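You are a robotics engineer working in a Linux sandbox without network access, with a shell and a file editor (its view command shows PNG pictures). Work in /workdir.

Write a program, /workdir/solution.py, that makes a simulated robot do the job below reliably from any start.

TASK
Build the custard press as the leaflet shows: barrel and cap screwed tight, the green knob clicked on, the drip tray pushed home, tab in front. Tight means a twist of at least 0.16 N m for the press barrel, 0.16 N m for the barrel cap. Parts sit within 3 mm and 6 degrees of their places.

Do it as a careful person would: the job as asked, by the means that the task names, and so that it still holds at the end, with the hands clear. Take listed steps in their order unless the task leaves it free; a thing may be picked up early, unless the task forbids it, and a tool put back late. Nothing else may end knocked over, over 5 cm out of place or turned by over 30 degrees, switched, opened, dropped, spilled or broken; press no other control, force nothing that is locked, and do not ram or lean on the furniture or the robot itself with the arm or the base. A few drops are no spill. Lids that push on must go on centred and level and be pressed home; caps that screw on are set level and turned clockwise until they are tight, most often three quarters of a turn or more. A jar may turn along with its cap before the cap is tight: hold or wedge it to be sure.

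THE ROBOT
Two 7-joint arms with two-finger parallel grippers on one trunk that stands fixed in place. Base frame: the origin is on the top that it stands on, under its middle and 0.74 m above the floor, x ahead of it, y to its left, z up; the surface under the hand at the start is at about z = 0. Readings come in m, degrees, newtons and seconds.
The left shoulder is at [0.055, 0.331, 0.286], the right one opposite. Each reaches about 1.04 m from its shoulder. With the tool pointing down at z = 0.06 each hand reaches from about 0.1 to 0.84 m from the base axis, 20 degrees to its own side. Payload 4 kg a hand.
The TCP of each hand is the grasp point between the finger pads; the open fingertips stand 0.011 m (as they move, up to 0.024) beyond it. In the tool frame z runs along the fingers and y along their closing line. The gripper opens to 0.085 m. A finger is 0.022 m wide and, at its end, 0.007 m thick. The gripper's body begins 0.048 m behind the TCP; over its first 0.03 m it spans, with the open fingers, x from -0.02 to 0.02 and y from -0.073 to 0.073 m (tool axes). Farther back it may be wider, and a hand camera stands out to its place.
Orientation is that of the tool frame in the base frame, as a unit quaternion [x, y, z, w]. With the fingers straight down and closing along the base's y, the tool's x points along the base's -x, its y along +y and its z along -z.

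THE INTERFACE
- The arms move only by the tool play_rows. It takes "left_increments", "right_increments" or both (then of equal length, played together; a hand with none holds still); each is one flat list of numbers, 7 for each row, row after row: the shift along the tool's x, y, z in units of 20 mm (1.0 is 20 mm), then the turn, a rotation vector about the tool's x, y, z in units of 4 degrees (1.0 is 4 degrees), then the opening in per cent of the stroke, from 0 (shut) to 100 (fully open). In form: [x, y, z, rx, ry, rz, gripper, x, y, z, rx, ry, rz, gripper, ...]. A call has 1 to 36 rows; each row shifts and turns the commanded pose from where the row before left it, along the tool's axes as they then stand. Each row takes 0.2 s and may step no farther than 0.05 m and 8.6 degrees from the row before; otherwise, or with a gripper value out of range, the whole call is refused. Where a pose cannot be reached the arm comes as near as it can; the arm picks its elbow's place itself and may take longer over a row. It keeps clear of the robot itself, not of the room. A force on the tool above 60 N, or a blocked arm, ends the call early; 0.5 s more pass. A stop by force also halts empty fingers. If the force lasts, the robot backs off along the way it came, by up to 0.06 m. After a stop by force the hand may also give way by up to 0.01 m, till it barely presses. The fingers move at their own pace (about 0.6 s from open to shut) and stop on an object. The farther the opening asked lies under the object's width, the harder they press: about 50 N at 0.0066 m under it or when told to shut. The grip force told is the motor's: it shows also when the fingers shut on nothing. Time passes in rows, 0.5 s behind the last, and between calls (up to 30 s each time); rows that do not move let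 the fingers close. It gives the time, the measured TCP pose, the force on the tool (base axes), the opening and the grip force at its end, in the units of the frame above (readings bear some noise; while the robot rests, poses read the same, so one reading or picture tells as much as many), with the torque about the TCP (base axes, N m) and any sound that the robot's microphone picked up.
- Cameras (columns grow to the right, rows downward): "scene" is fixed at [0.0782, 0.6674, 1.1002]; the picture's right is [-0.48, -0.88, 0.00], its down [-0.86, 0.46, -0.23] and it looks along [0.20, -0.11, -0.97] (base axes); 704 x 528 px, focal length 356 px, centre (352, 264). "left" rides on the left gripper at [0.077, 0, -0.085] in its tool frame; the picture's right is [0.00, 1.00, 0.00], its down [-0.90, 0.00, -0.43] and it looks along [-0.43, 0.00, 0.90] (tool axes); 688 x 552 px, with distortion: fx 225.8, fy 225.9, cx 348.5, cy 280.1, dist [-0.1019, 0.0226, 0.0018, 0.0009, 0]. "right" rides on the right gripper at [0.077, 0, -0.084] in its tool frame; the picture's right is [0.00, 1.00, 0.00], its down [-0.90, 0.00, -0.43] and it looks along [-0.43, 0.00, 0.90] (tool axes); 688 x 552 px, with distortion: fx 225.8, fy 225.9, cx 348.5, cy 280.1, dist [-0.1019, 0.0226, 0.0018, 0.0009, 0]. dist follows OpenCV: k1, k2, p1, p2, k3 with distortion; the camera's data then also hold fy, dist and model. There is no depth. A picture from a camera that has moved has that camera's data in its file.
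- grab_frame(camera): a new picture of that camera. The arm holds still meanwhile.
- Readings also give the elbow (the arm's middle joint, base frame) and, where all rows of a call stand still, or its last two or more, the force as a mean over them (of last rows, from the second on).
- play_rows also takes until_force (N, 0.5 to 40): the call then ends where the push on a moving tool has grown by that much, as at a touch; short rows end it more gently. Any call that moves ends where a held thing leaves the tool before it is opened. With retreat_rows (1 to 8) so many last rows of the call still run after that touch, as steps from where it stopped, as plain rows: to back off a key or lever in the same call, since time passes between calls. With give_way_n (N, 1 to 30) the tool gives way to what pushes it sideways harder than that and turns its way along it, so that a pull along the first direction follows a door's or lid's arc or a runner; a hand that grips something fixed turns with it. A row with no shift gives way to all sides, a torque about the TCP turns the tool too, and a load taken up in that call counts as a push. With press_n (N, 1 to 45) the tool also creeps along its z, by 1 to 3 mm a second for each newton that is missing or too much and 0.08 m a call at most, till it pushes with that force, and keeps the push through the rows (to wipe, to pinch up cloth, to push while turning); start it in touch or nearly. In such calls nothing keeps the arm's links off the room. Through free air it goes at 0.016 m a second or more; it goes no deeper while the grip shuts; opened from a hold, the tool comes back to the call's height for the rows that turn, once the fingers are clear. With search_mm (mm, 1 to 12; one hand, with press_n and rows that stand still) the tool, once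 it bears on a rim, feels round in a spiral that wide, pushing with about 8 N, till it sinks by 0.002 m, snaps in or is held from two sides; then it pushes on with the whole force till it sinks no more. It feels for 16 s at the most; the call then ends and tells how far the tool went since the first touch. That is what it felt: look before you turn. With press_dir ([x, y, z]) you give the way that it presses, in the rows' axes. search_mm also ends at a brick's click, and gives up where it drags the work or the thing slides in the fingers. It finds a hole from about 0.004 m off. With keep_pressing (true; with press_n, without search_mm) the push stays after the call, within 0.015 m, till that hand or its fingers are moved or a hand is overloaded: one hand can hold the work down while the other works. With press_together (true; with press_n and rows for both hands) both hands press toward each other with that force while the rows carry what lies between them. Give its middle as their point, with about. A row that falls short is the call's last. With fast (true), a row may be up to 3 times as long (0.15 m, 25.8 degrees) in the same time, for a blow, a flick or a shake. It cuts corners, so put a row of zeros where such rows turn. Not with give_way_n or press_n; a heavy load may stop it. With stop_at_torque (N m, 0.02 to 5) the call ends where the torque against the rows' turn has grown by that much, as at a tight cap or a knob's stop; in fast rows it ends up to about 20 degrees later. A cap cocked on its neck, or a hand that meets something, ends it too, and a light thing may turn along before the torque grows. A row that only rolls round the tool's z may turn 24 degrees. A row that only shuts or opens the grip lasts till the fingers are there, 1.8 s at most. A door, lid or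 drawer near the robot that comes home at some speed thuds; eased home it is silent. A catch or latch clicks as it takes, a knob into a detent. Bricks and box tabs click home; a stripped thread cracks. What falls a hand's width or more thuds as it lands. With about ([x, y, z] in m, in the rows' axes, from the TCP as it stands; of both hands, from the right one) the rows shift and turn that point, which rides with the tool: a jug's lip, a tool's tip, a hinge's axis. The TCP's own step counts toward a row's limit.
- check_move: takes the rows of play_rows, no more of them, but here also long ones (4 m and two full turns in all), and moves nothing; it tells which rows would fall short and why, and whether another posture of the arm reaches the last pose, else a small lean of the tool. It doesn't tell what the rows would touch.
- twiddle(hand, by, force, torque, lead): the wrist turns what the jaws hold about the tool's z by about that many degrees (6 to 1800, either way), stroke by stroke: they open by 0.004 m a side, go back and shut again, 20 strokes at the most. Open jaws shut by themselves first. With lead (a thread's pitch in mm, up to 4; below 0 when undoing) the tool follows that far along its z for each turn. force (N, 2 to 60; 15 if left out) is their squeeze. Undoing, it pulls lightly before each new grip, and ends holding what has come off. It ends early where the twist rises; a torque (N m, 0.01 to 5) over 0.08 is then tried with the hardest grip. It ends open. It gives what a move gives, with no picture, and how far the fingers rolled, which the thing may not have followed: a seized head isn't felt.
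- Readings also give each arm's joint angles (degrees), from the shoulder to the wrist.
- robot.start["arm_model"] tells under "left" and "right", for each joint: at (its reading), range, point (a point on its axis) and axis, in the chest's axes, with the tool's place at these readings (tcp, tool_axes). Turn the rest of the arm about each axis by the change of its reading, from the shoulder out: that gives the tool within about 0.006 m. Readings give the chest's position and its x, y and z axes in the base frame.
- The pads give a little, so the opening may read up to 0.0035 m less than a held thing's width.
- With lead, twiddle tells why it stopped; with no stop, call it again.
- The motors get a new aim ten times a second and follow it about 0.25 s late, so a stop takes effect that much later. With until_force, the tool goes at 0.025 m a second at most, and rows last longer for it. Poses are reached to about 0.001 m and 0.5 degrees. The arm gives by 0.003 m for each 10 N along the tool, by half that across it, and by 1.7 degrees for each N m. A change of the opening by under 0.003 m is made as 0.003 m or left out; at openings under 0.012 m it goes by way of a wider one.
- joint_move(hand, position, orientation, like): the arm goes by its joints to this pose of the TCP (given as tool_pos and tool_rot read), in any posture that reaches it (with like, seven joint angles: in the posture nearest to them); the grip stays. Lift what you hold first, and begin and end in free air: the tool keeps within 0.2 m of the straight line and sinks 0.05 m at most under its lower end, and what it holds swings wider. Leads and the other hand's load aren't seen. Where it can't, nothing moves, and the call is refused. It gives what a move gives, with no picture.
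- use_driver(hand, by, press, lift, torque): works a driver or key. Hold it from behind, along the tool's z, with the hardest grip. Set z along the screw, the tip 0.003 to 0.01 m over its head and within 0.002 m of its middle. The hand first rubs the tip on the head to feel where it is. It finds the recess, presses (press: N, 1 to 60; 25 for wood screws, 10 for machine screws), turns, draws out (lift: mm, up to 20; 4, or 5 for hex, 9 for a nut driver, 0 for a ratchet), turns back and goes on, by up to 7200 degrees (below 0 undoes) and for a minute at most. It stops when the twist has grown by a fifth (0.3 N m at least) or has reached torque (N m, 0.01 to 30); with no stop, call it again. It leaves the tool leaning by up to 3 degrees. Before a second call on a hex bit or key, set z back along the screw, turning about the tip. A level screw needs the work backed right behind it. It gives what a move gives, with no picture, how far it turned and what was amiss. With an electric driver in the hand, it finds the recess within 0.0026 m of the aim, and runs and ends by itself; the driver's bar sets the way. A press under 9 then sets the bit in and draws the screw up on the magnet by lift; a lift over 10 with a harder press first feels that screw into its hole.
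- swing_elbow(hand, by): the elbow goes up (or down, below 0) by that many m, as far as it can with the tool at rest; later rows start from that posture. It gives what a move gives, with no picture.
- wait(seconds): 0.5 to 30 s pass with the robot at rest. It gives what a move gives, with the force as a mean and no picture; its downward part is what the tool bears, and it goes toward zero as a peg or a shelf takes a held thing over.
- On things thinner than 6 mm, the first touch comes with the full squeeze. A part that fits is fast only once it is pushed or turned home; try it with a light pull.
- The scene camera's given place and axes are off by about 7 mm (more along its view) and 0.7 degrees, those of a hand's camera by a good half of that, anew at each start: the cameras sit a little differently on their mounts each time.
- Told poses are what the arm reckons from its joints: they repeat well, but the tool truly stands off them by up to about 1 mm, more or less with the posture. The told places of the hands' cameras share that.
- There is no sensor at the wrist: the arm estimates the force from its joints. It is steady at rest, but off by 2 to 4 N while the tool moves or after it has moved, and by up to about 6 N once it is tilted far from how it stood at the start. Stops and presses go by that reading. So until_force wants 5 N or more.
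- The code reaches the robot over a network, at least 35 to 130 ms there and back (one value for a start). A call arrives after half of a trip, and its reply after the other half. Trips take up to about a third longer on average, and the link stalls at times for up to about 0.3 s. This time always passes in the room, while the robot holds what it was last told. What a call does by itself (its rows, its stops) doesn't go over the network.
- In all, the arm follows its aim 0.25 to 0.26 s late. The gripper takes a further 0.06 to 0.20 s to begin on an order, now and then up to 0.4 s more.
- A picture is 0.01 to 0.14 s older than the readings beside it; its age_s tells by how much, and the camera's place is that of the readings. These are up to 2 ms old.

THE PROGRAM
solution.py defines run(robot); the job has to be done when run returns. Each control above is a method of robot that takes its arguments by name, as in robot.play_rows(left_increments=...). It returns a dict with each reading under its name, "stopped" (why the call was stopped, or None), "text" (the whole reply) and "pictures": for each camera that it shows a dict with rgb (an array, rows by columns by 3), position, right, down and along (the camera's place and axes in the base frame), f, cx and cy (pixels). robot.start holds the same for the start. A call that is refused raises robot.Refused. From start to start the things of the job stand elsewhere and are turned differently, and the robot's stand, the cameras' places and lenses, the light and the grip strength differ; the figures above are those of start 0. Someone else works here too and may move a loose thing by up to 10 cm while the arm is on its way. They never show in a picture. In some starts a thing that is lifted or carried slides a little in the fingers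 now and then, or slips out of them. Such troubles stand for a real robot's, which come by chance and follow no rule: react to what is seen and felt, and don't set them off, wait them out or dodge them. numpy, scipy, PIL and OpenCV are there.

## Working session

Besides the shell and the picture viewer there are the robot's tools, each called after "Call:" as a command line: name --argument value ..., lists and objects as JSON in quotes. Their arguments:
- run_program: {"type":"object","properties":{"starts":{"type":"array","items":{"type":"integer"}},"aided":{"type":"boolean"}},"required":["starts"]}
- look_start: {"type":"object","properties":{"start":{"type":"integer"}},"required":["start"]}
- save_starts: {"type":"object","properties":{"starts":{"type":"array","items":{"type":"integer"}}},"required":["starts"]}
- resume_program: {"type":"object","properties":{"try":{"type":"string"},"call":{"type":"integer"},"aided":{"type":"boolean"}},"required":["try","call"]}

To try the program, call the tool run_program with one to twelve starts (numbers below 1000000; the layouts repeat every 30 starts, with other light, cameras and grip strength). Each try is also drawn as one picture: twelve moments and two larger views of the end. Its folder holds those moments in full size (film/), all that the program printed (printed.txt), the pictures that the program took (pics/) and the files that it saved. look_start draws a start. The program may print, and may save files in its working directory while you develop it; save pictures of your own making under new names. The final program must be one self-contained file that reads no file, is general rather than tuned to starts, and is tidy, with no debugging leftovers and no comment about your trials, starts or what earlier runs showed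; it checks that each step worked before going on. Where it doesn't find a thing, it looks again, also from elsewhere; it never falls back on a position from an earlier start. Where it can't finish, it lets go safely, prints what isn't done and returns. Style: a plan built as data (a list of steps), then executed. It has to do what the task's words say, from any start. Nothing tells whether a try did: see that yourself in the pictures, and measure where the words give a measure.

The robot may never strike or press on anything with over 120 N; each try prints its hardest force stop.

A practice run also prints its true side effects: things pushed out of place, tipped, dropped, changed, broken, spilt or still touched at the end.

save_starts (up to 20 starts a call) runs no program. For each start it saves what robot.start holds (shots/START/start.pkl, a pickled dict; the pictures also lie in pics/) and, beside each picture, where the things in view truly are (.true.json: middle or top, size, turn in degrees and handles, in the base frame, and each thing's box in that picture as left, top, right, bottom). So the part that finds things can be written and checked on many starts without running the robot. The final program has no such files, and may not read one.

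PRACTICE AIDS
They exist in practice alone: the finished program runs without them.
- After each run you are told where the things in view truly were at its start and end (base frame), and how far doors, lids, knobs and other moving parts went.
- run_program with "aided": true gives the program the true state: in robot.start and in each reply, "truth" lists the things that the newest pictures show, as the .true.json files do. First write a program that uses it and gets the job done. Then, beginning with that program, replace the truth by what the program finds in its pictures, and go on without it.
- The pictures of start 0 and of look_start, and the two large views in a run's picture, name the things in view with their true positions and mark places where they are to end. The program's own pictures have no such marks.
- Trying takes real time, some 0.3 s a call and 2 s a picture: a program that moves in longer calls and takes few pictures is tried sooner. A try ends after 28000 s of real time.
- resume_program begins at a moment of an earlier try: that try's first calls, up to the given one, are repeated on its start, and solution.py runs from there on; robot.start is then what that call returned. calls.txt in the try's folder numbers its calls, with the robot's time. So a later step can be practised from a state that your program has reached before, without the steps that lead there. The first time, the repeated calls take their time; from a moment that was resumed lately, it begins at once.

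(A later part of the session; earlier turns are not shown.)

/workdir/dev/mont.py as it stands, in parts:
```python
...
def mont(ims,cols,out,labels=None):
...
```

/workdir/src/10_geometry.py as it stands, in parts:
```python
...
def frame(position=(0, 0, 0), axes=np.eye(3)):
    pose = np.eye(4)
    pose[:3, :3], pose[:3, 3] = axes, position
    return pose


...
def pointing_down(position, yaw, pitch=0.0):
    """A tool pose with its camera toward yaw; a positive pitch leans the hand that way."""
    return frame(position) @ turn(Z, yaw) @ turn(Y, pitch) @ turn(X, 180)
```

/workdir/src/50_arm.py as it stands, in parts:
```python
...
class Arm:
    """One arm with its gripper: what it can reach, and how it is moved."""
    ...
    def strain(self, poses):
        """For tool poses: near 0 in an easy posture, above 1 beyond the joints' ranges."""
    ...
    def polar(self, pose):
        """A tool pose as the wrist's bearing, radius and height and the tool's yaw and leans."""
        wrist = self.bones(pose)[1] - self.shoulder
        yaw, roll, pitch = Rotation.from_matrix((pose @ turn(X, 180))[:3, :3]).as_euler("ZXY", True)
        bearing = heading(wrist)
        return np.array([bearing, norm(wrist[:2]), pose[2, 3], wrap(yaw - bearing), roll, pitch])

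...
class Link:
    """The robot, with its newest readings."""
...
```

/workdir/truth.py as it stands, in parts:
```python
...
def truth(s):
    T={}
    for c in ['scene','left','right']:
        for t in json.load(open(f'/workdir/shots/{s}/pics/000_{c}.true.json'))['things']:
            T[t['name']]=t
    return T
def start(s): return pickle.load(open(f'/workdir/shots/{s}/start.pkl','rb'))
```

```bash
cd /workdir && cat src/10_geometry.py src/20_shape.py src/50_arm.py dev/e5.py
```

```text
import itertools
from functools import cached_property

import cv2
import numpy as np
from numpy.linalg import inv, norm
from scipy.spatial.transform import Rotation

# ----------------------------------------------------------------------------
# Geometry. Poses are 4 x 4 matrices; lengths are in m and angles in degrees.
# ----------------------------------------------------------------------------

MM = 0.001
X, Y, Z = np.eye(3)


def unit(v):
    v = np.asarray(v, float)
    return v / np.maximum(norm(v, axis=-1, keepdims=True), 1e-12)


def frame(position=(0, 0, 0), axes=np.eye(3)):
    pose = np.eye(4)
    pose[:3, :3], pose[:3, 3] = axes, position
    return pose


def shift(x=0.0, y=0.0, z=0.0):
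    return frame((x, y, z))


def turn(axis, degrees):
    return frame(axes=cv2.Rodrigues(unit(axis) * np.radians(degrees))[0])


def nudge(six):
    """The pose for a shift (m) and a rotation vector (degrees)."""
    return frame(six[:3], cv2.Rodrigues(np.radians(np.asarray(six[3:], float)))[0])


def carry(pose, points):
    return np.asarray(points, float) @ pose[:3, :3].T + pose[:3, 3]


def heading(v):
    return np.degrees(np.arctan2(v[1], v[0]))


def toward(degrees):
    return np.array([np.cos(np.radians(degrees)), np.sin(np.radians(degrees)), 0.0])


def wrap(degrees):
    return (degrees + 180) % 360 - 180


def angle(a, b):
    return np.degrees(np.arccos(np.clip(unit(a) @ unit(b), -1, 1)))


def rotation_between(a, b):
    """The rotation vector (degrees, in the axes of a) that turns pose a into pose b."""
    return Rotation.from_matrix(a[:3, :3].T @ b[:3, :3]).as_rotvec(degrees=True)


def between(a, b, share):
    pose = a @ nudge([0, 0, 0, *(rotation_between(a, b) * share)])
    pose[:3, 3] = a[:3, 3] + share * (b[:3, 3] - a[:3, 3])
    return pose


def pointing_down(position, yaw, pitch=0.0):
    """A tool pose with its camera toward yaw; a positive pitch leans the hand that way."""
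    return frame(position) @ turn(Z, yaw) @ turn(Y, pitch) @ turn(X, 180)


class Shape:
    """A solid, given in mm: an outline (r, z) turned about z, and boxes, less upright bores.

    Its marks are the edges that a picture shows: circles (x, y, r, z), lines (two points)
    and the flanks of turned surfaces (two outline points).
    """

    GRID = 0.25 * MM
    SIGHT = np.r_[np.arange(0.8, 12, 0.8), np.arange(12, 130, 2.5)] * MM

    def __init__(self, outline=(), boxes=(), bores=(), circles=(), lines=(), flanks=()):
        self.outline = np.reshape(outline, (-1, 2)) * MM
        self.boxes = np.reshape(boxes, (-1, 3, 2)) * MM
        self.bores = np.reshape(bores, (-1, 4)) * MM
        self.circles = np.reshape(circles, (-1, 4)) * MM
        self.lines = np.reshape(lines, (-1, 2, 3)) * MM
        self.flanks = np.reshape(flanks, (-1, 2, 2)) * MM

    @cached_property
    def section(self):
        """Signed distances to the outline, on a grid over r and z."""
        low = self.outline[:, 1].min() - 0.02
        size = ((self.outline.max(0) - [0, low] + 0.02) / self.GRID).astype(int)
        mask = np.zeros(size[::-1], np.uint8)
        corners = (self.outline - [0, low]) / self.GRID
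        cv2.fillPoly(mask, [np.round(corners).astype(np.int32)], 1)
        outer, inner = (cv2.distanceTransform(m, cv2.DIST_L2, 5) for m in (1 - mask, mask))
        return low, np.where(mask, 1 - inner, outer) * self.GRID

    def distance(self, points):
        """How far points lie outside the solid (below 0: inside)."""
        x, y, z = np.moveaxis(points, -1, 0)
        gap = np.full(x.shape, np.inf)
        for box in self.boxes:
            dx, dy, dz = (np.maximum(lo - c, c - hi) for c, (lo, hi) in zip((x, y, z), box))
            out = np.sqrt(np.maximum(dx, 0) ** 2 + np.maximum(dy, 0) ** 2 + np.maximum(dz, 0) ** 2)
            gap = np.minimum(gap, out + np.minimum(np.maximum(np.maximum(dx, dy), dz), 0))
        for bx, by, radius, floor in self.bores:
            gap = np.maximum(gap, np.minimum(radius - np.hypot(x - bx, y - by), z - floor))
        if len(self.outline):
            low, table = self.section
            row, col = (z - low) / self.GRID, np.hypot(x, y) / self.GRID
            i, j = np.clip(row, 0, table.shape[0] - 1), np.minimum(col, table.shape[1] - 1)
            near = table[(i + 0.5).astype(int), (j + 0.5).astype(int)]
            gap = np.minimum(gap, near + np.hypot(row - i, col - j) * self.GRID)
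        return gap

    def hides(self, points, eye):
        """Which of the points this solid hides from the eye."""
        rays = points[:, None] + unit(eye - points)[:, None] * self.SIGHT[:, None]
        return (self.distance(rays.astype(np.float32)) < -0.15 * MM).any(1)

    def marks(self, eye, spacing):
        """Points on the edges as seen from the eye, and the edges' directions there."""
        points, tangents = [], []
        for x, y, radius, z in self.circles:
            a = np.linspace(0, 2 * np.pi, max(10, int(2 * np.pi * radius / spacing)), False)
            points.append(np.c_[x + radius * np.cos(a), y + radius * np.sin(a), z + 0 * a])
            tangents.append(np.c_[-np.sin(a), np.cos(a), 0 * a])
        lines = list(self.lines)
        for (r0, z0), (r1, z1) in self.flanks:
            cosine = (r0 + (r1 - r0) * (eye[2] - z0) / (z1 - z0)) / max(norm(eye[:2]), MM)
            for side in (-1, 1) if abs(cosine) < 0.97 else ():
                out = toward(heading(eye) + side * np.degrees(np.arccos(cosine)))
                lines.append((out * r0 + Z * z0, out * r1 + Z * z1))
        for a, b in lines:
            count = max(1, int(norm(b - a) / spacing))
            points.append(a + np.outer((np.arange(count) + 0.5) / count, b - a))
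            tangents.append(np.tile(unit(b - a), (count, 1)))
        return np.vstack(points), np.vstack(tangents)


def rim(x0, x1, y0, y1, z, inset=0.0):
    """The four sides of a level rectangle, each shortened by inset at both ends."""
    return ([((x0 + inset, y, z), (x1 - inset, y, z)) for y in (y0, y1)]
            + [((x, y0 + inset, z), (x, y1 - inset, z)) for x in (x0, x1)])


def rings(*corners):
    return [(0, 0, r, z) for r, z in corners]


# ----------------------------------------------------------------------------
# The arms
# ----------------------------------------------------------------------------

STROKE = 0.085


def fingertip(width):
    """How far the fingertips stand beyond the TCP at this opening."""
    return np.sqrt(0.057 ** 2 - (width / 2 - 0.005) ** 2) - 0.0325


class Arm:
    """One arm with its gripper: what it can reach, and how it is moved."""

    def __init__(self, link, name):
        self.link, self.name = link, name
        model = link.readings["arm_model"][name]
        joints = np.array(model["point"]) + link.readings["chest position"]
        self.shoulder = np.r_[joints[0, :2], joints[1, 2]]
        self.upper, self.fore = norm(joints[3] - joints[1]), norm(joints[5] - joints[3])
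        self.hand = norm(np.array(model["tcp"]) - model["point"][5])
        self.aim = self.pose
        self.opening = self.width

    def reading(self, what):
        return np.array(self.link.readings[f"{self.name}_{what}"], float)

    @property
    def pose(self):
        return frame(self.reading("tool_pos"), Rotation.from_quat(self.reading("tool_rot")).as_matrix())

    @property
    def width(self):
        return float(self.reading("gripper_width"))

    def bones(self, poses):
        """Elbow and wrist for tool poses, with the elbow straight above the arm's line."""
        wrist = poses[..., :3, 3] - self.hand * poses[..., :3, 2]
        span = np.clip(norm(wrist - self.shoulder, axis=-1, keepdims=True), 0.15, self.upper + self.fore)
        out = unit(wrist - self.shoulder)
        along = (self.upper ** 2 - self.fore ** 2 + span ** 2) / (2 * span)
        rise = np.sqrt(np.maximum(self.upper ** 2 - along ** 2, 0))
        return self.shoulder + along * out + rise * unit(Z - out * out[..., 2:]), wrist

    def strain(self, poses):
        """For tool poses: near 0 in an easy posture, above 1 beyond the joints' ranges."""
        elbow, wrist = self.bones(poses)
        span = norm(wrist - self.shoulder, axis=-1)
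        forearm, tool = unit(wrist - elbow), poses[..., :3, 2]
        hinge, side = unit(np.cross(tool, forearm)), unit(np.cross(wrist - self.shoulder, Z))
        bend, swivel, roll = (np.degrees(np.arccos(np.clip((a * b).sum(-1), -1, 1)))
                              for a, b in ((forearm, tool), (hinge, side), (hinge, poses[..., :3, 1])))
        return np.max([(0.29 - span) / 0.036, (span - 0.66) / 0.058, (bend - 95) / 17, (30 - bend) / 15,
                       (swivel - 50) / 60, (roll - 100) / 55, 0 * span], axis=0)

    def polar(self, pose):
        """A tool pose as the wrist's bearing, radius and height and the tool's yaw and leans."""
        wrist = self.bones(pose)[1] - self.shoulder
        yaw, roll, pitch = Rotation.from_matrix((pose @ turn(X, 180))[:3, :3]).as_euler("ZXY", True)
        bearing = heading(wrist)
        return np.array([bearing, norm(wrist[:2]), pose[2, 3], wrap(yaw - bearing), roll, pitch])

    def unpolar(self, values):
        bearing, radius, height, yaw, roll, pitch = values
        pose = turn(Z, yaw + bearing) @ turn(X, roll) @ turn(Y, pitch) @ turn(X, 180)
        pose[:3, 3] = self.shoulder + radius * toward(bearing) + self.hand * pose[:3, 2]
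        pose[2, 3] = height
        return pose

    def swing(self, start, goal, count=12):
        """Poses from start to goal that go round the arm's base and never wind up the wrist."""
        return [self.unpolar(v) for v in np.linspace(self.polar(start), self.polar(goal), count)]

    def rows(self, path, step, spin):
        """The rows that take the commanded pose along the path, easing in and out."""
        path = [self.aim, *path]
        lengths = [max(norm(b[:3, 3] - a[:3, 3]) / step, norm(rotation_between(a, b)) / spin, 1e-6)
                   for a, b in zip(path, path[1:])]
        marks = np.r_[0, np.cumsum(lengths)]
        count = np.arange(np.ceil(marks[-1]) + 2 * (marks[-1] > 1.5 and step > 0.005))
        pace = np.minimum(1, np.minimum(count + 1, count[::-1] + 1) / 3) if step > 0.005 else count * 0 + 1
        rows, last = [], self.aim
        for mark in np.cumsum(pace) / pace.sum() * marks[-1]:
            i = min(np.searchsorted(marks, mark), len(lengths))
            pose = between(path[i - 1], path[i], (mark - marks[i - 1]) / lengths[i - 1])
            rows.append([*(inv(last) @ pose)[:3, 3] / 0.02, *rotation_between(last, pose) / 4, self.percent])
            last = pose
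        return rows

    @property
    def percent(self):
        return float(np.clip(100 * self.opening / STROKE, 0, 100))

    def play(self, rows, **options):
        """Play rows; tells whether they ran to their end."""
        for first in range(0, len(rows), 36):
            flat = [float(v) for row in rows[first:first + 36] for v in row]
            if self.link.call("play_rows", **{f"{self.name}_increments": flat}, **options)["stopped"]:
                return False
        return True

    def follow(self, path, step=0.035, spin=7.5, **options):
        """Move through the poses; tells whether the tool got to the last one."""
        done = self.play(self.rows(path, step, spin), **options)
        pose, goal = self.pose, path[-1]
        there = norm(pose[:3, 3] - goal[:3, 3]) < 0.005 and norm(rotation_between(pose, goal)) < 2
        self.aim = goal if done and there else pose
        return done and there

    def set_opening(self, width):
        self.opening = width
        self.play([[0] * 6 + [self.percent]])


class Link:
    """The robot, with its newest readings."""

    def __init__(self, robot):
        self.robot, self.readings = robot, dict(robot.start)

    def call(self, control, **arguments):
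        reply = getattr(self.robot, control)(**arguments)
        self.readings.update(reply)
        return reply
import pickle,time
def run(robot):
    t0=time.time()
    link=Link(robot); L,R=Arm(link,'left'),Arm(link,'right'); shots=[]; log=open('log.txt','w')
    def snap(a,tag):
        r=link.call('grab_frame',camera=a.name); pic=dict(r['pictures'][a.name])
        shots.append(dict(cam=a.name,tag=tag,pic=pic,state={k:v for k,v in link.readings.items() if k not in('pictures','text')}))
    def go(a,g):
        up=a.aim.copy(); up[2,3]=max(up[2,3],0.3)
        ok=a.follow([up]+a.swing(up,g)); print(a.name,ok,(a.pose-g)[:3,3].round(4),rotation_between(g,a.pose).round(2),a.reading('joint angles'),a.strain(g),link.readings['stopped'],file=log)
    go(R,R.unpolar([45,0.2,0.5,0,0,0]))
    for az in (95,55,15,-25,-60):
        go(L,L.unpolar([az,0.22,0.31,0,0,-12])); snap(L,'survey')
    pickle.dump(shots,open('shots.pkl','wb')); print(round(time.time()-t0))
```

```bash
cd /workdir && cat dev/fitgeo.py dev/mont.py truth.py dev/base.py
```

```text
import sys,pickle; sys.path.insert(0,'/workdir/dev')
from mont import mont
for f in ('10_geometry','20_shape'): exec(open(f'/workdir/src/{f}.py').read())
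np.set_printoptions(precision=3,suppress=True,linewidth=160)
from scipy.optimize import least_squares
class V:
    def __init__(s,sh):
        p=s.pic=sh['pic']; s.img=p['rgb'].astype(np.float32); s.hand=sh['cam']
        s.cam=frame(p['position'],Rotation.from_matrix(np.array([p['right'],p['down'],p['along']]).T).as_matrix())
        s.tool=frame(sh['state'][s.hand+'_tool_pos'],Rotation.from_quat(sh['state'][s.hand+'_tool_rot']).as_matrix()); s.state=sh['state']
    def proj(s,q):
        p=s.pic; x=q[...,0]/q[...,2]; y=q[...,1]/q[...,2]
        k1,k2,p1,p2,k3=p['dist']; r2=x*x+y*y; g=1+k1*r2+k2*r2*r2
        x,y=x*g+2*p1*x*y+p2*(r2+2*x*x),y*g+p1*(r2+2*y*y)+2*p2*x*y
        return np.stack([p['f']*x+p['cx'],p['fy']*y+p['cy']],-1)
    def peaks(s,uv,n,reach):
        t=np.arange(-reach-1,reach+1.01,0.25); tn=n[:,::-1]*[1,-1]
        pr=0
        for k in(-1,0,1):
            P=(uv[:,None]+k*tn[:,None]+t[None,:,None]*n[:,None]).astype(np.float32)
            pr=pr+cv2.remap(s.img,P[...,0],P[...,1],cv2.INTER_CUBIC)/3
        g=norm(pr[:,4:]-pr[:,:-4],axis=-1); t=t[2:-2]
        pk=np.zeros_like(g,bool); pk[:,1:-1]=(g[:,1:-1]>g[:,:-2])&(g[:,1:-1]>=g[:,2:])
        sc=np.where(pk,g*np.exp(-(t/reach)**2),0); i=np.clip(sc.argmax(1),1,len(t)-2); r=np.arange(len(uv))
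        a,b,c=g[r,i-1],g[r,i],g[r,i+1]
        return t[i]+0.25*np.clip(0.5*(a-c)/np.minimum(a-2*b+c,-1e-6),-1,1),np.where(sc.max(1)>0,b,0)
def fixed_marks(shape,eye,counts):
    P=[];T=[];I=[]
    for k,(x,y,r,z) in enumerate(shape.circles):
        a=np.linspace(0,2*np.pi,48,False); P.append(np.c_[x+r*np.cos(a),y+r*np.sin(a),z+0*a]);T.append(np.c_[-np.sin(a),np.cos(a),0*a])
    lines=list(shape.lines)
    for (r0,z0),(r1,z1) in shape.flanks:
        c=np.clip((r0+(r1-r0)*(eye[2]-z0)/(z1-z0))/max(norm(eye[:2]),MM),-1,1)
        for side in(-1,1):
            o=toward(heading(eye)+side*np.degrees(np.arccos(c))); lines.append((o*r0+Z*z0,o*r1+Z*z1))
    for a,b in lines:
        P.append(a+np.outer((np.arange(counts)+.5)/counts,b-a)); T.append(np.tile(unit(b-a),(counts,1)))
    return np.vstack(P),np.vstack(T),np.concatenate([np.full(len(p),k) for k,p in enumerate(P)])
def fitgeo(build,par,fixed,views,place,out,reaches=(6,4,2.5,1.5,1.2),counts=20,vmax=315,zoom=3,show=None,sig={},ming=10):
    names=[k for k in par if k not in fixed]; x0=np.array([par[k] for k in names],float); x=x0.copy()
    S=np.array([sig.get(k,5.) for k in names])
    full=lambda x:{**par,**dict(zip(names,x))}
    for reach in reaches:
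        q=full(x); sh=build(q); M=[]
        for iv,v in enumerate(views):
            T=place(q,v,iv); eye=inv(T)[:3,3]; P,Tn,I=fixed_marks(sh,eye,counts)
            uv=v.proj(carry(T,P)); d=unit(v.proj(carry(T,P+Tn*1e-4))-uv); n=d[:,::-1]*[1,-1]
            ok=~sh.hides(P,eye)&(uv[:,1]<vmax)&(uv.min(1)>8)&(uv[:,0]<680)
            D=uv[None]-uv[:,None]; al=np.abs((D*d[:,None]).sum(-1)); ac=np.abs((D*n[:,None]).sum(-1))
            amb=((al<8)&(ac<2.5)&(I[None]!=I[:,None])&ok[None]&(np.abs(d@d.T)>0.9)).any(1)
            if reach<3: ok&=~amb
            off,g=v.peaks(uv,n,reach); M.append((ok&(g>ming),uv+n*off[:,None],n,ok))
        def res(x):
            q=full(x); sh=build(q); r=[]
            for iv,(v,(ok,tg,n,_)) in enumerate(zip(views,M)):
                T=place(q,v,iv); P,_,_=fixed_marks(sh,inv(T)[:3,3],counts)
                r.append(((v.proj(carry(T,P))-tg)*n).sum(1)[ok])
            return np.r_[np.concatenate(r),(x-x0)/S*0.3]
        o=least_squares(res,x,loss='cauchy',f_scale=reach/4,max_nfev=12); x=o.x
        print(reach,len(o.fun),'med',np.median(np.abs(o.fun)).round(3))
    q=full(x); print({k:round(float(v),2) for k,v in q.items()}); sh=build(q); ims=[]
    for iv,v in enumerate(views):
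        if show and iv not in show: continue
        T=place(q,v,iv); eye=inv(T)[:3,3]; P,_,_=fixed_marks(sh,eye,counts); uv=v.proj(carry(T,P[~sh.hides(P,eye)]))
        lo=np.maximum(uv.min(0)-8,0).astype(int); hi=(uv.max(0)+8).astype(int)
        im=cv2.resize(v.pic['rgb'][lo[1]:hi[1],lo[0]:hi[0],::-1],None,fx=zoom,fy=zoom,interpolation=cv2.INTER_CUBIC)
        for u in (uv-lo+0.5)*zoom-0.5: cv2.circle(im,tuple(np.round(u).astype(int)),1,(255,0,255),-1)
        ims.append(im)
    mont(ims,min(3,len(ims)),out); return q
def camfix(q,v): return v.cam@nudge([q['cx']*MM,q['cy']*MM,q['cz']*MM,q['ca'],q['cb'],q['cc']])
CAM=dict(cx=0,cy=0,cz=0,ca=0,cb=0,cc=0)
import cv2,sys,numpy as np
def mont(ims,cols,out,labels=None):
    h=max(i.shape[0] for i in ims); w=max(i.shape[1] for i in ims)
    rows=(len(ims)+cols-1)//cols; M=np.zeros((rows*h,cols*w,3),np.uint8)
    for k,i in enumerate(ims):
        i=i.copy()
        if labels: cv2.putText(i,str(labels[k]),(3,14),0,0.5,(0,0,255),1)
        M[k//cols*h:k//cols*h+i.shape[0],k%cols*w:k%cols*w+i.shape[1]]=i
    cv2.imwrite(out,M)
import json,pickle
names=['press stand','steel nozzle','blue nozzle','seal ring','press piston','portion collar','drip tray','press barrel','barrel cap','palm knob']
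def truth(s):
    T={}
    for c in ['scene','left','right']:
        for t in json.load(open(f'/workdir/shots/{s}/pics/000_{c}.true.json'))['things']:
            T[t['name']]=t
    return T
def start(s): return pickle.load(open(f'/workdir/shots/{s}/start.pkl','rb'))
import numpy as np, cv2, pickle, time, os
from scipy.spatial.transform import Rotation as Rot
np.set_printoptions(precision=4,suppress=True,linewidth=160)
def down(yaw):
    """tool pointing down, tool x (camera side) toward azimuth yaw (deg)"""
    a=np.radians(yaw); x=np.array([np.cos(a),np.sin(a),0]); z=np.array([0,0,-1.]); return np.c_[x,np.cross(z,x),z]
def rot(ax,deg): 
    ax=np.array(ax,float); return Rot.from_rotvec(ax/np.linalg.norm(ax)*np.radians(deg)).as_matrix()
class Dev:
    def __init__(s,robot):
        s.r=robot; s.last=robot.start; s.open={'left':100,'right':100}; s.shots=[]
    def pose(s,h): return np.array(s.last[h+'_tool_pos']),Rot.from_quat(s.last[h+'_tool_rot']).as_matrix()
    def call(s,name,show=False,**k):
        s.last=getattr(s.r,name)(**k)
        if show: print(name,{a:b for a,b in k.items() if 'increments' not in a},'\n',s.last['text'])
        elif s.last['stopped']: print('STOPPED',s.last['stopped'])
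        return s.last
    def rows(s,h,p,R,step=0.035,turn=7,n=None,start=None):
        p0,R0=start or s.pose(h)
        R=R0 if R is None else R
        rv=Rot.from_matrix(R0.T@R).as_rotvec(); d=np.array(p)-p0
        n=n or int(max(1,np.ceil(np.linalg.norm(d)/step),np.ceil(np.degrees(np.linalg.norm(rv))/turn)))
        out=[]
        for i in range(n):
            Ri=R0@Rot.from_rotvec(rv*i/n).as_matrix()
            out.append(list(Ri.T@d/n/0.02)+list(np.degrees(rv)/n/4)+[s.open[h]])
        return out
    def go(s,h,p,R=None,step=0.035,turn=7,show=False,**k):
        rows=s.rows(h,p,R,step,turn)
        for i in range(0,len(rows),36):
            s.call('play_rows',show,**{h+'_increments':[float(x) for r in rows[i:i+36] for x in r]},**k)
            if s.last['stopped']: break
        q,Q=s.pose(h); e=q-p
        if np.linalg.norm(e)>0.002: print('off by',e,s.last[h+'_joint angles'])
        return s.last
    def grip(s,h,o,show=False):
        s.open[h]=o; return s.call('play_rows',show,**{h+'_increments':[0,0,0,0,0,0,o]})
    def snap(s,cam,tag=''):
        r=s.r.grab_frame(camera=cam); pic=r['pictures'][cam]
        s.shots.append(dict(cam=cam,tag=tag,pic=pic,state={k:v for k,v in s.last.items() if k not in('pictures','text')},truth=r.get('truth')))
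        return r
    def save(s,name='shots.pkl'): pickle.dump(s.shots,open(name,'wb'))
def thing(tr,n):
    if isinstance(tr,dict): tr=tr.get('things',tr)
    return next(t for t in tr if t['name']==n)
class Dev2(Dev):
    """dead-reckons the commanded pose"""
    def __init__(s,robot):
        super().__init__(robot); s.cmd={h:s.pose(h) for h in ('left','right')}
    def go(s,h,p,R=None,step=0.035,turn=7,show=False,v=False,**k):
        R=s.cmd[h][1] if R is None else R
        rows=s.rows(h,p,R,step,turn,start=s.cmd[h])
        for i in range(0,len(rows),36):
            s.call('play_rows',show,**{h+'_increments':[float(x) for r in rows[i:i+36] for x in r]},**k)
            if s.last['stopped']: break
        s.cmd[h]=(np.array(p,float),R) if not s.last['stopped'] else s.pose(h)
        q,Q=s.pose(h); e=q-p; a=np.degrees(Rot.from_matrix(Q@R.T).as_rotvec())
        if v or np.linalg.norm(e)>0.002: print('off by',e*1000,a,s.last[h+'_joint angles'],s.last[h+'_ft_force'])
        return s.last
def lookat(c,az,tilt,dist):
    """camera side toward az, tool leaning so that it comes from az"""
    R=down(az)@rot([0,1,0],-tilt)
    cam=np.array(c)-dist*(R@[-0.2,0,0.98])
    return cam-R@[0.077,0,-0.085],R
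```

```bash
cd /workdir && cat > dev/showrun.py <<'E'
import sys,pickle,cv2; sys.path.insert(0,'/workdir/dev')
from mont import mont
S=pickle.load(open(sys.argv[1]+'/shots.pkl','rb'))
idx=[int(a) for a in sys.argv[3:]] or range(len(S))
mont([S[i]['pic']['rgb'][...,::-1] for i in idx],3 if len(idx)>4 else 2,sys.argv[2],[f"{i} {S[i]['tag']}" for i in idx])
E
python dev/showrun.py runs/008_start2 v/a.png; python dev/showrun.py runs/008_start14 v/b.png; ls runs/008_start2
```

```text
calls.txt
film
film.png
log.txt
pics
printed.txt
shots.pkl
solution.py
```

View /workdir/v/a.png

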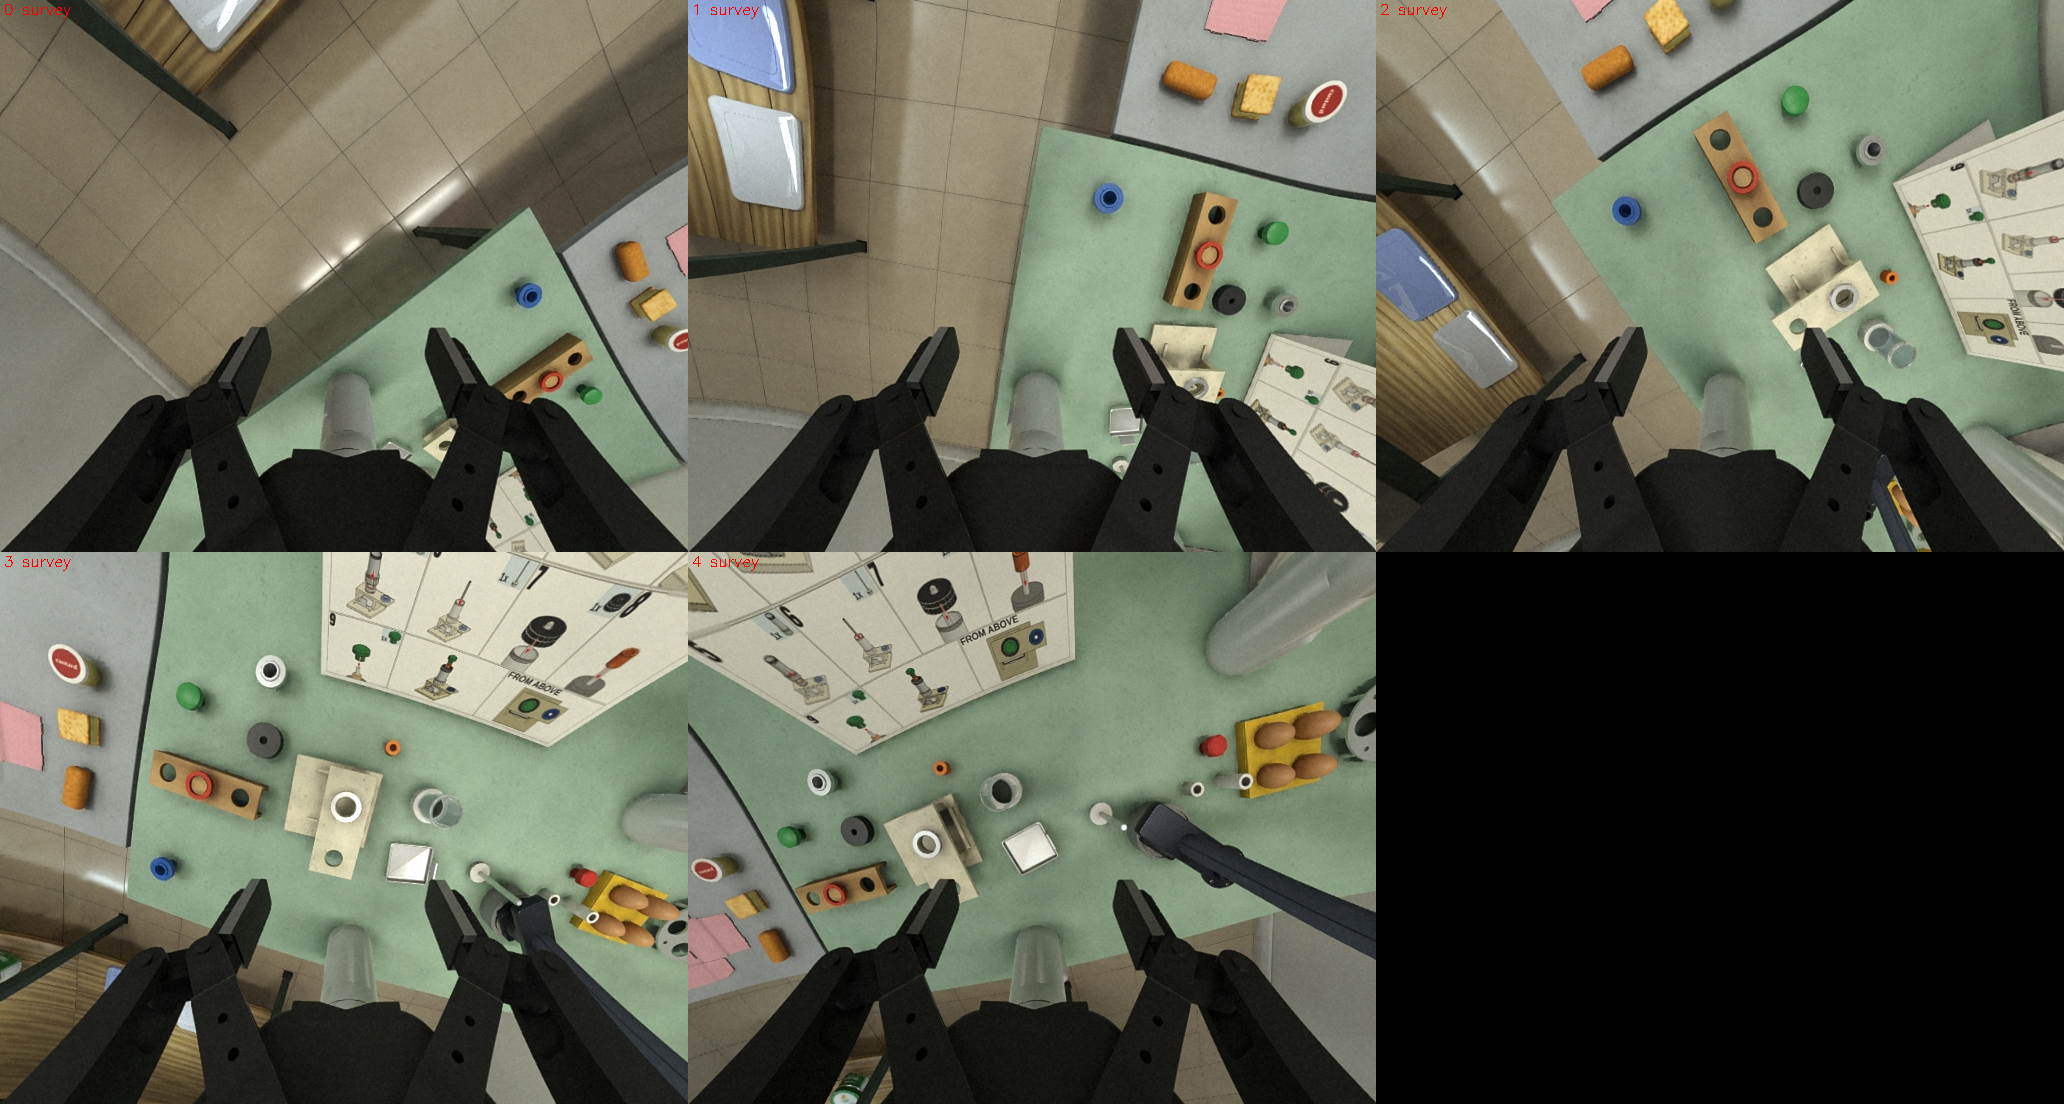

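View /workdir/v/b.png

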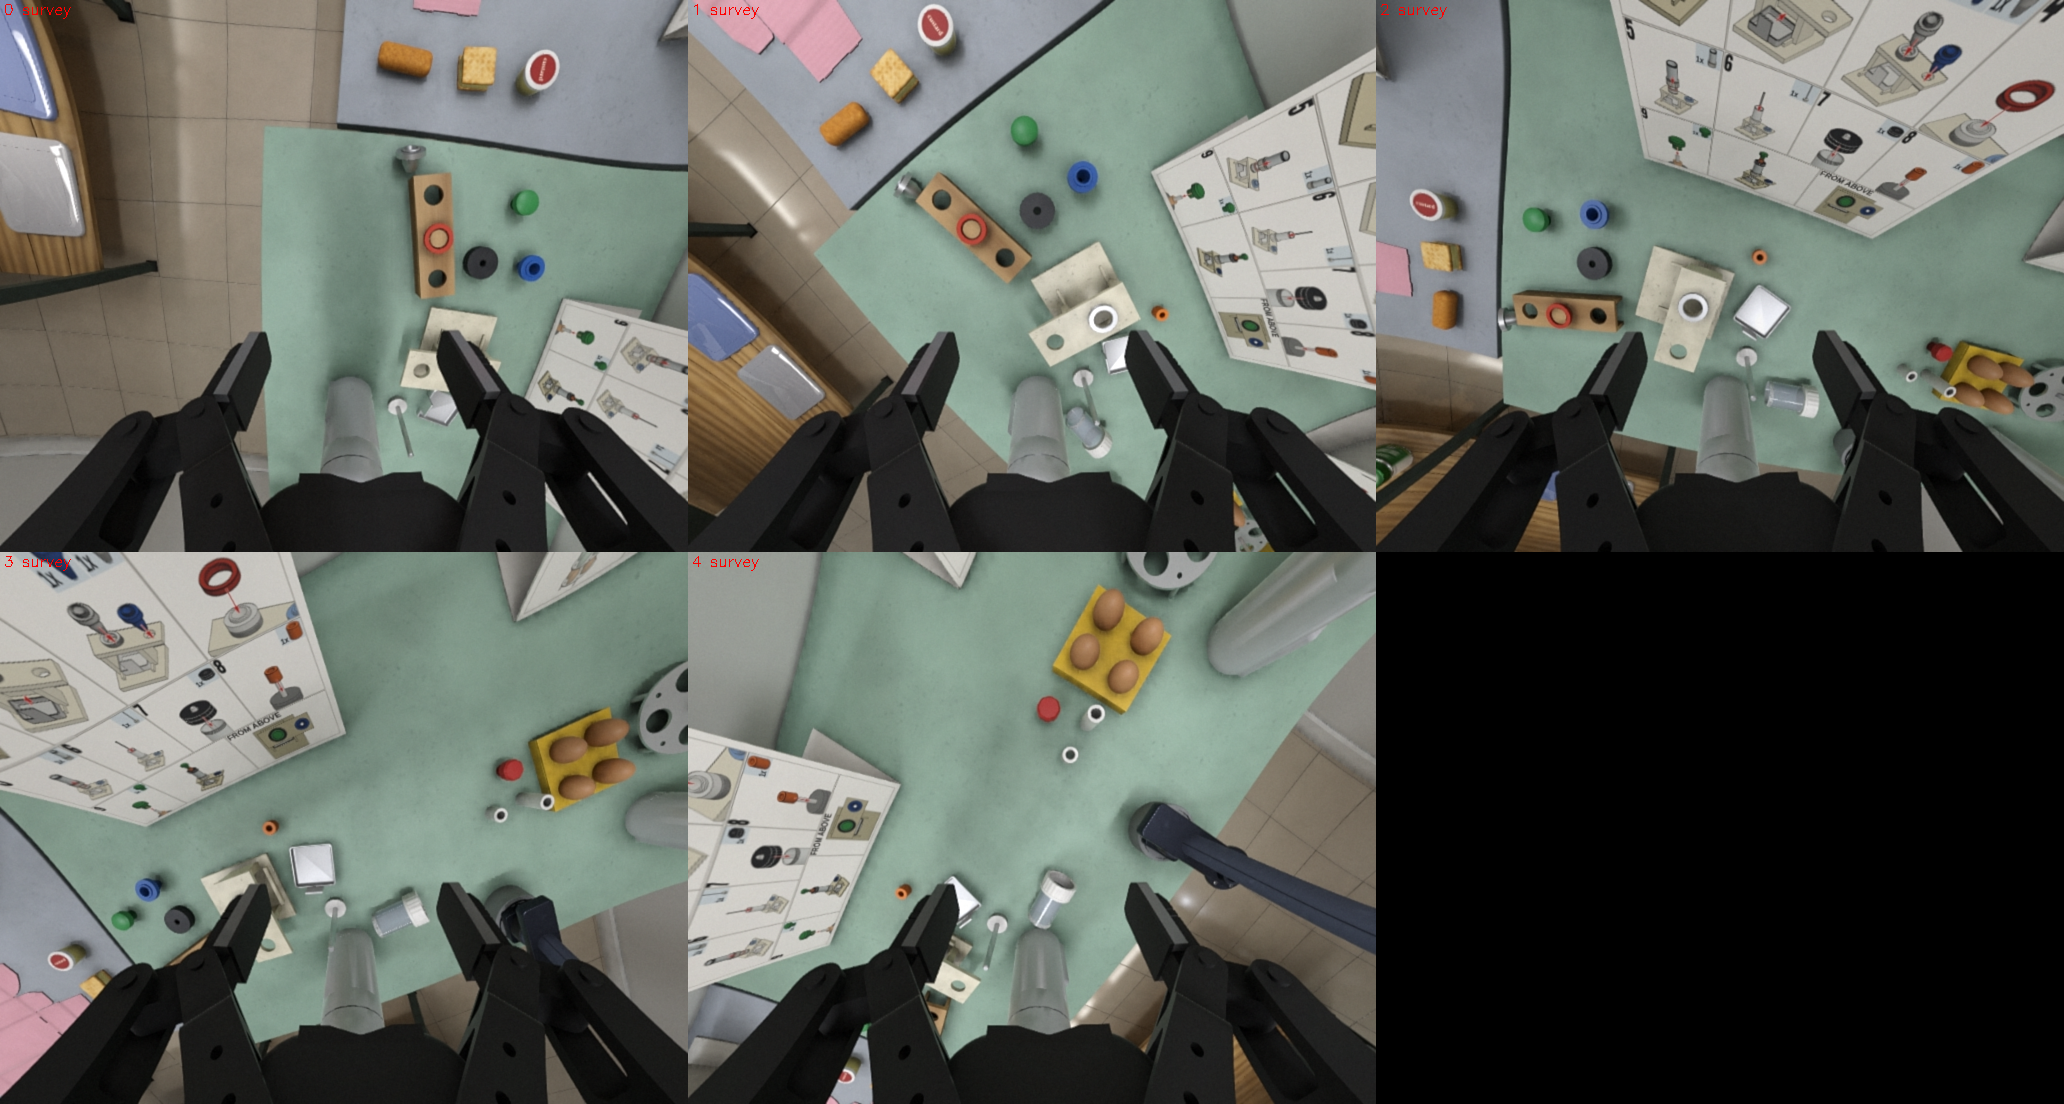

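```bash
cd /workdir && python -c "
from truth import *
import numpy as np
for s in range(30):
    T=truth(s)
    print(s,' '.join('%s(%.2f,%.2f)'%(n.split()[-1][:4] if 'nozzle' not in n else n[:4],*T[n][[k for k in ('middle','top','position') if k in T[n]][0]][:2]) for n in names if n in T), 'yaw',[v for k,v in T['press stand'].items() if 'turn' in k or 'yaw' in k])
print(truth(0)['press stand'])
"
```

```text
Traceback (most recent call last):
  File "<string>", line 6, in <module>
    print(s,' '.join('%s(%.2f,%.2f)'%(n.split()[-1][:4] if 'nozzle' not in n else n[:4],*T[n][[k for k in ('middle','top','position') if k in T[n]][0]][:2]) for n in names if n in T), 'yaw',[v for k,v in T['press stand'].items() if 'turn' in k or 'yaw' in k])
            ~~~~~~~~^^^^^^^^^^^^^^^^^^^^^^^^^^^^^^^^^^^^^^^^^^^^^^^^^^^^^^^^^^^^^^^^^^^^^^^^^^^^^^^^^^^^^^^^^^^^^^^^^^^^^^^^^^^^^^^^^^^^^^^^^^^^^^^^^^^^^^^^^^^^^^^^^^^^^^^^^^^^^^^^^^
  File "<string>", line 6, in <genexpr>
    print(s,' '.join('%s(%.2f,%.2f)'%(n.split()[-1][:4] if 'nozzle' not in n else n[:4],*T[n][[k for k in ('middle','top','position') if k in T[n]][0]][:2]) for n in names if n in T), 'yaw',[v for k,v in T['press stand'].items() if 'turn' in k or 'yaw' in k])
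                                                                                              ~~~~~~~~~~~~~~~~~~~~~~~~~~~~~~~~~~~~~~~~~~~~~~~~~~~~~^^^
IndexError: list index out of range
```

```bash
cd /workdir && python -c "
from truth import *
import numpy as np
for k,v in truth(14).items(): print(v)
"
```

```text
{'name': 'press stand', 'centre': [0.235, 0.463, 0.037], 'size': [0.178, 0.15, 0.074], 'yaw': 175.0, 'tilt': 0, 'foot_top_z': [0.0, 0.074], 'box': [536, -8, 764, 209]}
{'name': 'steel nozzle', 'centre': [0.119, 0.789, 0.016], 'size': [0.047, 0.047, 0.036], 'yaw': -79.0, 'tilt': 58, 'foot_top_z': [-0.014, 0.047]}
{'name': 'blue nozzle', 'centre': [0.358, 0.633, 0.018], 'size': [0.047, 0.047, 0.036], 'yaw': 94.0, 'tilt': 0, 'foot_top_z': [0.0, 0.036], 'box': [661, 213, 718, 244]}
{'name': 'seal ring', 'centre': [0.171, 0.667, 0.046], 'size': [0.047, 0.047, 0.006], 'yaw': 101.0, 'tilt': 0, 'foot_top_z': [0.043, 0.049]}
{'name': 'press piston', 'centre': [0.162, 0.316, 0.062], 'size': [0.041, 0.041, 0.124], 'yaw': 84.0, 'tilt': 0, 'foot_top_z': [0.0, 0.124], 'box': [518, -11, 682, 100]}
{'name': 'portion collar', 'centre': [0.356, 0.348, 0.01], 'size': [0.024, 0.024, 0.02], 'yaw': -84.0, 'tilt': 0, 'foot_top_z': [0.0, 0.02], 'box': [511, 213, 533, 231]}
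{'name': 'drip tray', 'centre': [0.257, 0.314, 0.018], 'size': [0.078, 0.085, 0.036], 'yaw': -111.0, 'tilt': 0, 'foot_top_z': [0.0, 0.036], 'box': [479, 116, 561, 195]}
{'name': 'press barrel', 'centre': [0.103, 0.209, 0.028], 'size': [0.06, 0.06, 0.095], 'yaw': 95.0, 'tilt': 95, 'foot_top_z': [-0.006, 0.062], 'box': [428, -5, 536, 51]}
{'name': 'barrel cap', 'centre': [0.271, 0.632, 0.009], 'size': [0.059, 0.059, 0.018], 'yaw': 89.0, 'tilt': 0, 'foot_top_z': [0.0, 0.018], 'box': [684, 147, 724, 192]}
{'name': 'palm knob', 'centre': [0.325, 0.743, 0.016], 'size': [0.042, 0.042, 0.032], 'yaw': 86.0, 'tilt': 0, 'foot_top_z': [0.0, 0.032]}
{'name': 'nozzle holder', 'centre': [0.171, 0.667, 0.023], 'size': [0.2, 0.06, 0.046], 'yaw': -78.0, 'tilt': 0, 'foot_top_z': [0.0, 0.046], 'box': [702, 116, 729, 130]}
{'name': 'small cracker sandwich', 'centre': [0.21, 0.94, 0.011], 'size': [0.051, 0.051, 0.022], 'yaw': -85.0, 'tilt': 0, 'foot_top_z': [0.0, 0.022]}
{'name': 'lifting knob', 'centre': [0.27, -0.07, 0.018], 'size': [0.036, 0.036, 0.035], 'yaw': 90.0, 'tilt': 0, 'foot_top_z': [0.0, 0.035], 'box': [247, 148, 276, 176]}
{'name': 'custard pot', 'centre': [0.305, 0.94, 0.015], 'size': [0.052, 0.052, 0.029], 'yaw': -90.0, 'tilt': 0, 'foot_top_z': [0.0, 0.029]}
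{'name': 'fried spring roll', 'centre': [0.095, 0.94, 0.012], 'size': [0.084, 0.034, 0.024], 'yaw': -6.0, 'tilt': 0, 'foot_top_z': [0.0, 0.024]}
{'name': 'short sleeve', 'centre': [0.205, -0.027, 0.015], 'size': [0.025, 0.025, 0.03], 'yaw': 90.0, 'tilt': 0, 'foot_top_z': [0.0, 0.03], 'box': [276, 97, 301, 124]}
```

```bash
cd /workdir && python -c "
from truth import *
import numpy as np
print('    '+' '.join('%-12s'%n[:12] for n in names))
for s in range(30):
    T=truth(s)
    print('%2d'%s,' '.join('%4.0f,%4.0f%s'%(T[n]['centre'][0]*1000,T[n]['centre'][1]*1000,'L' if T[n]['tilt']>20 else ' ') if n in T else '    ?     ' for n in names), 'yaw',T['press stand']['yaw'],T.get('drip tray',{}).get('yaw'))
"; cat build.sh 2>/dev/null; cat runs/008_start2/calls.txt | cut -c1-200 | head
```

```text
    press stand  steel nozzle blue nozzle  seal ring    press piston portion coll drip tray    press barrel barrel cap   palm knob   
 0  395, 535   162, 883    85, 781   235, 815   275, 342   260, 427   201, 604   171, 352L  435, 705   400, 841  yaw -104.0 114.0
 1  245, 473   152, 702    85, 565   235, 715   337, 208   378, 453   244, 325   141, 214   373, 629   338, 746  yaw 0.0 -94.0
 2  329, 243   572, 225   376, 584   469, 413   103,  29   385,  98   179, 148   270,  78   490, 287   608, 365  yaw 141.0 -31.0
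 3  277, 597   419, 866   126, 560   127, 776   451, 439   394, 551   241, 435   308, 320   419, 691   410, 797  yaw -90.0 -56.0
 4  400, 493   190, 511   109, 667   238, 705   409, 361   473, 357   189, 382   318, 302   351, 643   443, 693  yaw 88.0 124.0
 5  406, 182   281, 380   213, 288   400, 482    64, 210   276, 111   194, 141   241,  59   568, 248   512, 394  yaw -40.0 -139.0
 6  279, 306   623, 340   365, 452   460, 410   475, 124   414, 196   171, 151   202,  34   487, 302   551, 214  yaw 140.0 -116.0
 7  343, 320    27, 437   342, 551   169, 495   242,  43   159, 334   185, 240   297, 170   259, 483   258, 642  yaw -90.0 -91.0
 8  286, 505   421, 708   423, 495   110, 687   328, 349   208, 173   234, 338   323, 205   267, 652   348, 703  yaw -94.0 -87.0
 9  448, 136   297, 505   211, 340   390, 439   332, 259   249,  65   164, 178   172, -39   539, 274   477, 365  yaw 29.0 -139.0
10  365, 186   316, 517   661, 374   436, 448   286, 329   223, -56   133, 226   192,  70   564, 216   509, 324  yaw 144.0 -113.0
11  405, 140   461, 561   361, 596   199, 405   321, -47   332, 288   134, 152   193,  30   442, 401   364, 503  yaw 8.0 -122.0
12  231, 592   114, 798   423, 784   213, 855   457, 285   144, 453   326, 444   325, 320   336, 735   428, 862  yaw -180.0 -95.0
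13  368, 185   365, 491   249, 332   472, 433   196, 242   145, -58   271,  26   157,  67   543, 229   612, 371  yaw -129.0 -138.0
14  235, 463   119, 789L  358, 633   171, 667   162, 316   356, 348   257, 314   103, 209L  271, 632   325, 743  yaw 175.0 -111.0
15  369, 201   548, 254   289, 340   456, 453   167, -99   151, 191   249,  58   184, 127   475, 333   577, 353  yaw 132.0 -142.0
16  326, 209   210, 318   586, 435   418, 432   185, -18   381, 111   275,  28    99,  80L  551, 276   523, 383  yaw -136.0 -126.0
17  330, 224   321, 489   479, 141   475, 428   138,  41   405,  77   171, 149   183, -34   501, 299   595, 374  yaw -147.0 -147.0
18  365, 191   429, 542L  628, 297   365, 471    99, -33   137, 168   221, 290    88,  73   498, 310   563, 256  yaw -149.0 -152.0
19  325, 143    60, 227   269, 436   168, 406   257,-184   413,   7   194, -24    74,-125   371, 288   379, 385  yaw 175.0 -108.0
20  410, 386   418, 685   164, 346   231, 627   467, 220   245, 409   180, 238   322, 143   382, 559   331, 664  yaw 110.0 -108.0
21  407, 208      ?       154, 309   242, 507   150, 140   159, 238   247, 144   257,  29   327, 411   435, 419  yaw 8.0 -89.0
22  311, 220   407, 578   429, 485   478, 412   316, -78   455, 132   237,  45    80,  59   505, 226   620, 300  yaw -44.0 -154.0
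23  439, 132   253, 363   369, 264   460, 410   211, 224   147, 253   260,  95    62, 118L  551, 291   583, 382  yaw -139.0 -140.0
24  343, 206   322, 424   406,  66   448, 419   156,   8   240, -64   238,  88    82, 186   522, 242   646, 318  yaw -138.0 -126.0
25  440, 547   307, 679   314, 602   160, 760   182, 343   322, 533   226, 481   309, 344L  375, 769   371, 890  yaw 92.0 78.0
26  373, 206   213, 393   650, 275   452, 453   116,  53   254,  54   161, 179    49, 127   489, 298   564, 337  yaw -36.0 -157.0
27  336, 217   399, 540L  458, 147   317, 457   415,  63   155,  43   196, 300    78,  78   525, 263   482, 426  yaw -134.0 -160.0
28  279, 578   186, 933L  120, 655   232, 802   320, 285   496, 415   269, 421   171, 337   341, 746   325, 868  yaw 91.0 -87.0
29  275, 288   631, 326   459, 159   490, 441   280, -66   351, 180   205, 125    86,  65   502, 312   568, 259  yaw 50.0 -141.0
1 4.8 s play_rows
2 8.9 s play_rows
3 9.1 s grab_frame
4 11.3 s play_rows
5 11.4 s grab_frame
6 13.7 s play_rows
7 13.8 s grab_frame
8 16.0 s play_rows
9 16.1 s grab_frame
10 18.3 s play_rows
```

```bash
cd /workdir && grep -l check_move dev/*.py; grep -h -A3 "check_move" runs/*/printed.txt | cut -c1-420 | head -30; python - <<'E'
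import pickle
exec(open('src/10_geometry.py').read()); exec(open('src/50_arm.py').read())
np.set_printoptions(precision=2,suppress=True,linewidth=160)
from truth import *
class R: start=start(3)
L=Arm(Link(R),'left')
for z in (0.03,0.1,0.2):
    print(z,np.array([L.strain(pointing_down((0.06+r,0.33,z),0)) for r in np.arange(0.2,0.75,0.05)]))
import glob
for f in ('005_start3','007_start12'):
  for s in pickle.load(open(f'runs/{f}/shots.pkl','rb')):
    st=s['state']; T=frame(st['left_tool_pos'],Rotation.from_quat(st['left_tool_rot']).as_matrix())
    if T[2,3]<0.1: print(s['tag'],L.polar(T),np.array(st['left_joint angles']),L.strain(T).round(2))
E
```

```text
dev/e1.py
0.03 [2.31 1.5  1.03 0.61 0.19 0.   0.   0.   0.   0.   0.72]
0.1 [1.53 0.31 0.   0.   0.   0.   0.   0.   0.   0.03 0.87]
0.2 [0.   0.   0.   0.   0.   0.   0.   0.   0.   0.47 1.29]
steel nozzle above [56.1   0.65  0.09 79.13  0.32  0.13] [-51.6  57.8  11.8  54.  -10.7  69.4 -73.4] 0.0
barrel cap above [44.97  0.51  0.07 90.11  0.04 -0.11] [-35.9  42.7  15.   92.2 -13.7  46.9 -78.6] 0.0
palm knob above [53.02  0.58  0.08 81.95  0.15 -0.06] [-41.5  50.7  22.9  73.9 -20.2  59.6 -67.9] 0.0
portion collar above [ 33.74   0.4    0.07 101.12   0.11   0.04] [-15.1  33.7  26.7 114.3 -24.4  37.6 -77.3] 0.02
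ring grip [73.59  0.54  0.07 23.38  0.06 -0.41] [-74.8  46.   -1.8  84.3   2.   49.4 -24.7] 0.0
ring up [73.64  0.54  0.08 23.33  0.06 -0.41] [-74.8  44.4  -1.7  83.4   1.8  51.8 -24.5] 0.0
ring grip [73.62  0.55  0.07 16.38  0.16  0.  ] [-75.4  46.6  -3.   83.2   3.1  50.3 -18.5] 0.0
ring up [73.63  0.55  0.08 16.37  0.16  0.  ] [-75.4  45.   -2.9  82.6   2.9  52.5 -18.4] 0.0
ring grip [73.73  0.55  0.06 16.27  0.16  0.  ] [-75.2  46.9  -2.4  83.2   2.5  50.1 -18. ] 0.0
ring up [73.74  0.55  0.08 16.26  0.16  0.  ] [-75.2  45.1  -2.4  82.4   2.3  52.6 -17.8] 0.0
ring grip [73.72  0.55  0.07 16.28  0.16  0.  ] [-74.9  46.6  -1.8  83.1   1.9  50.4 -17.6] 0.0
ring up [73.69  0.55  0.08 16.31  0.16  0.  ] [-74.8  44.9  -1.7  82.4   1.7  52.9 -17.4] 0.0
ring grip [74.07  0.54  0.06 15.77 -0.57 -0.24] [-75.1  46.4  -1.6  83.7   0.9  49.5 -16.5] 0.0
ring up [73.97  0.54  0.08 15.87 -0.4  -0.24] [-74.9  45.4  -1.5  83.2   0.9  51.1 -16.6] 0.0
ring grip [73.6   0.55  0.07 16.32  0.24 -0.08] [-74.1  46.2  -0.7  83.4   0.9  50.4 -16.9] 0.0
ring up [73.53  0.55  0.09 16.47  0.24 -0.08] [-74.   44.5  -0.6  82.4   0.7  53.  -16.8] 0.0
tray near [  28.07    0.25    0.07 -123.01    0.34   -0.31] [-33.1  21.4  -5.7 140.1   5.   18.6 117.9] 0.77
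```

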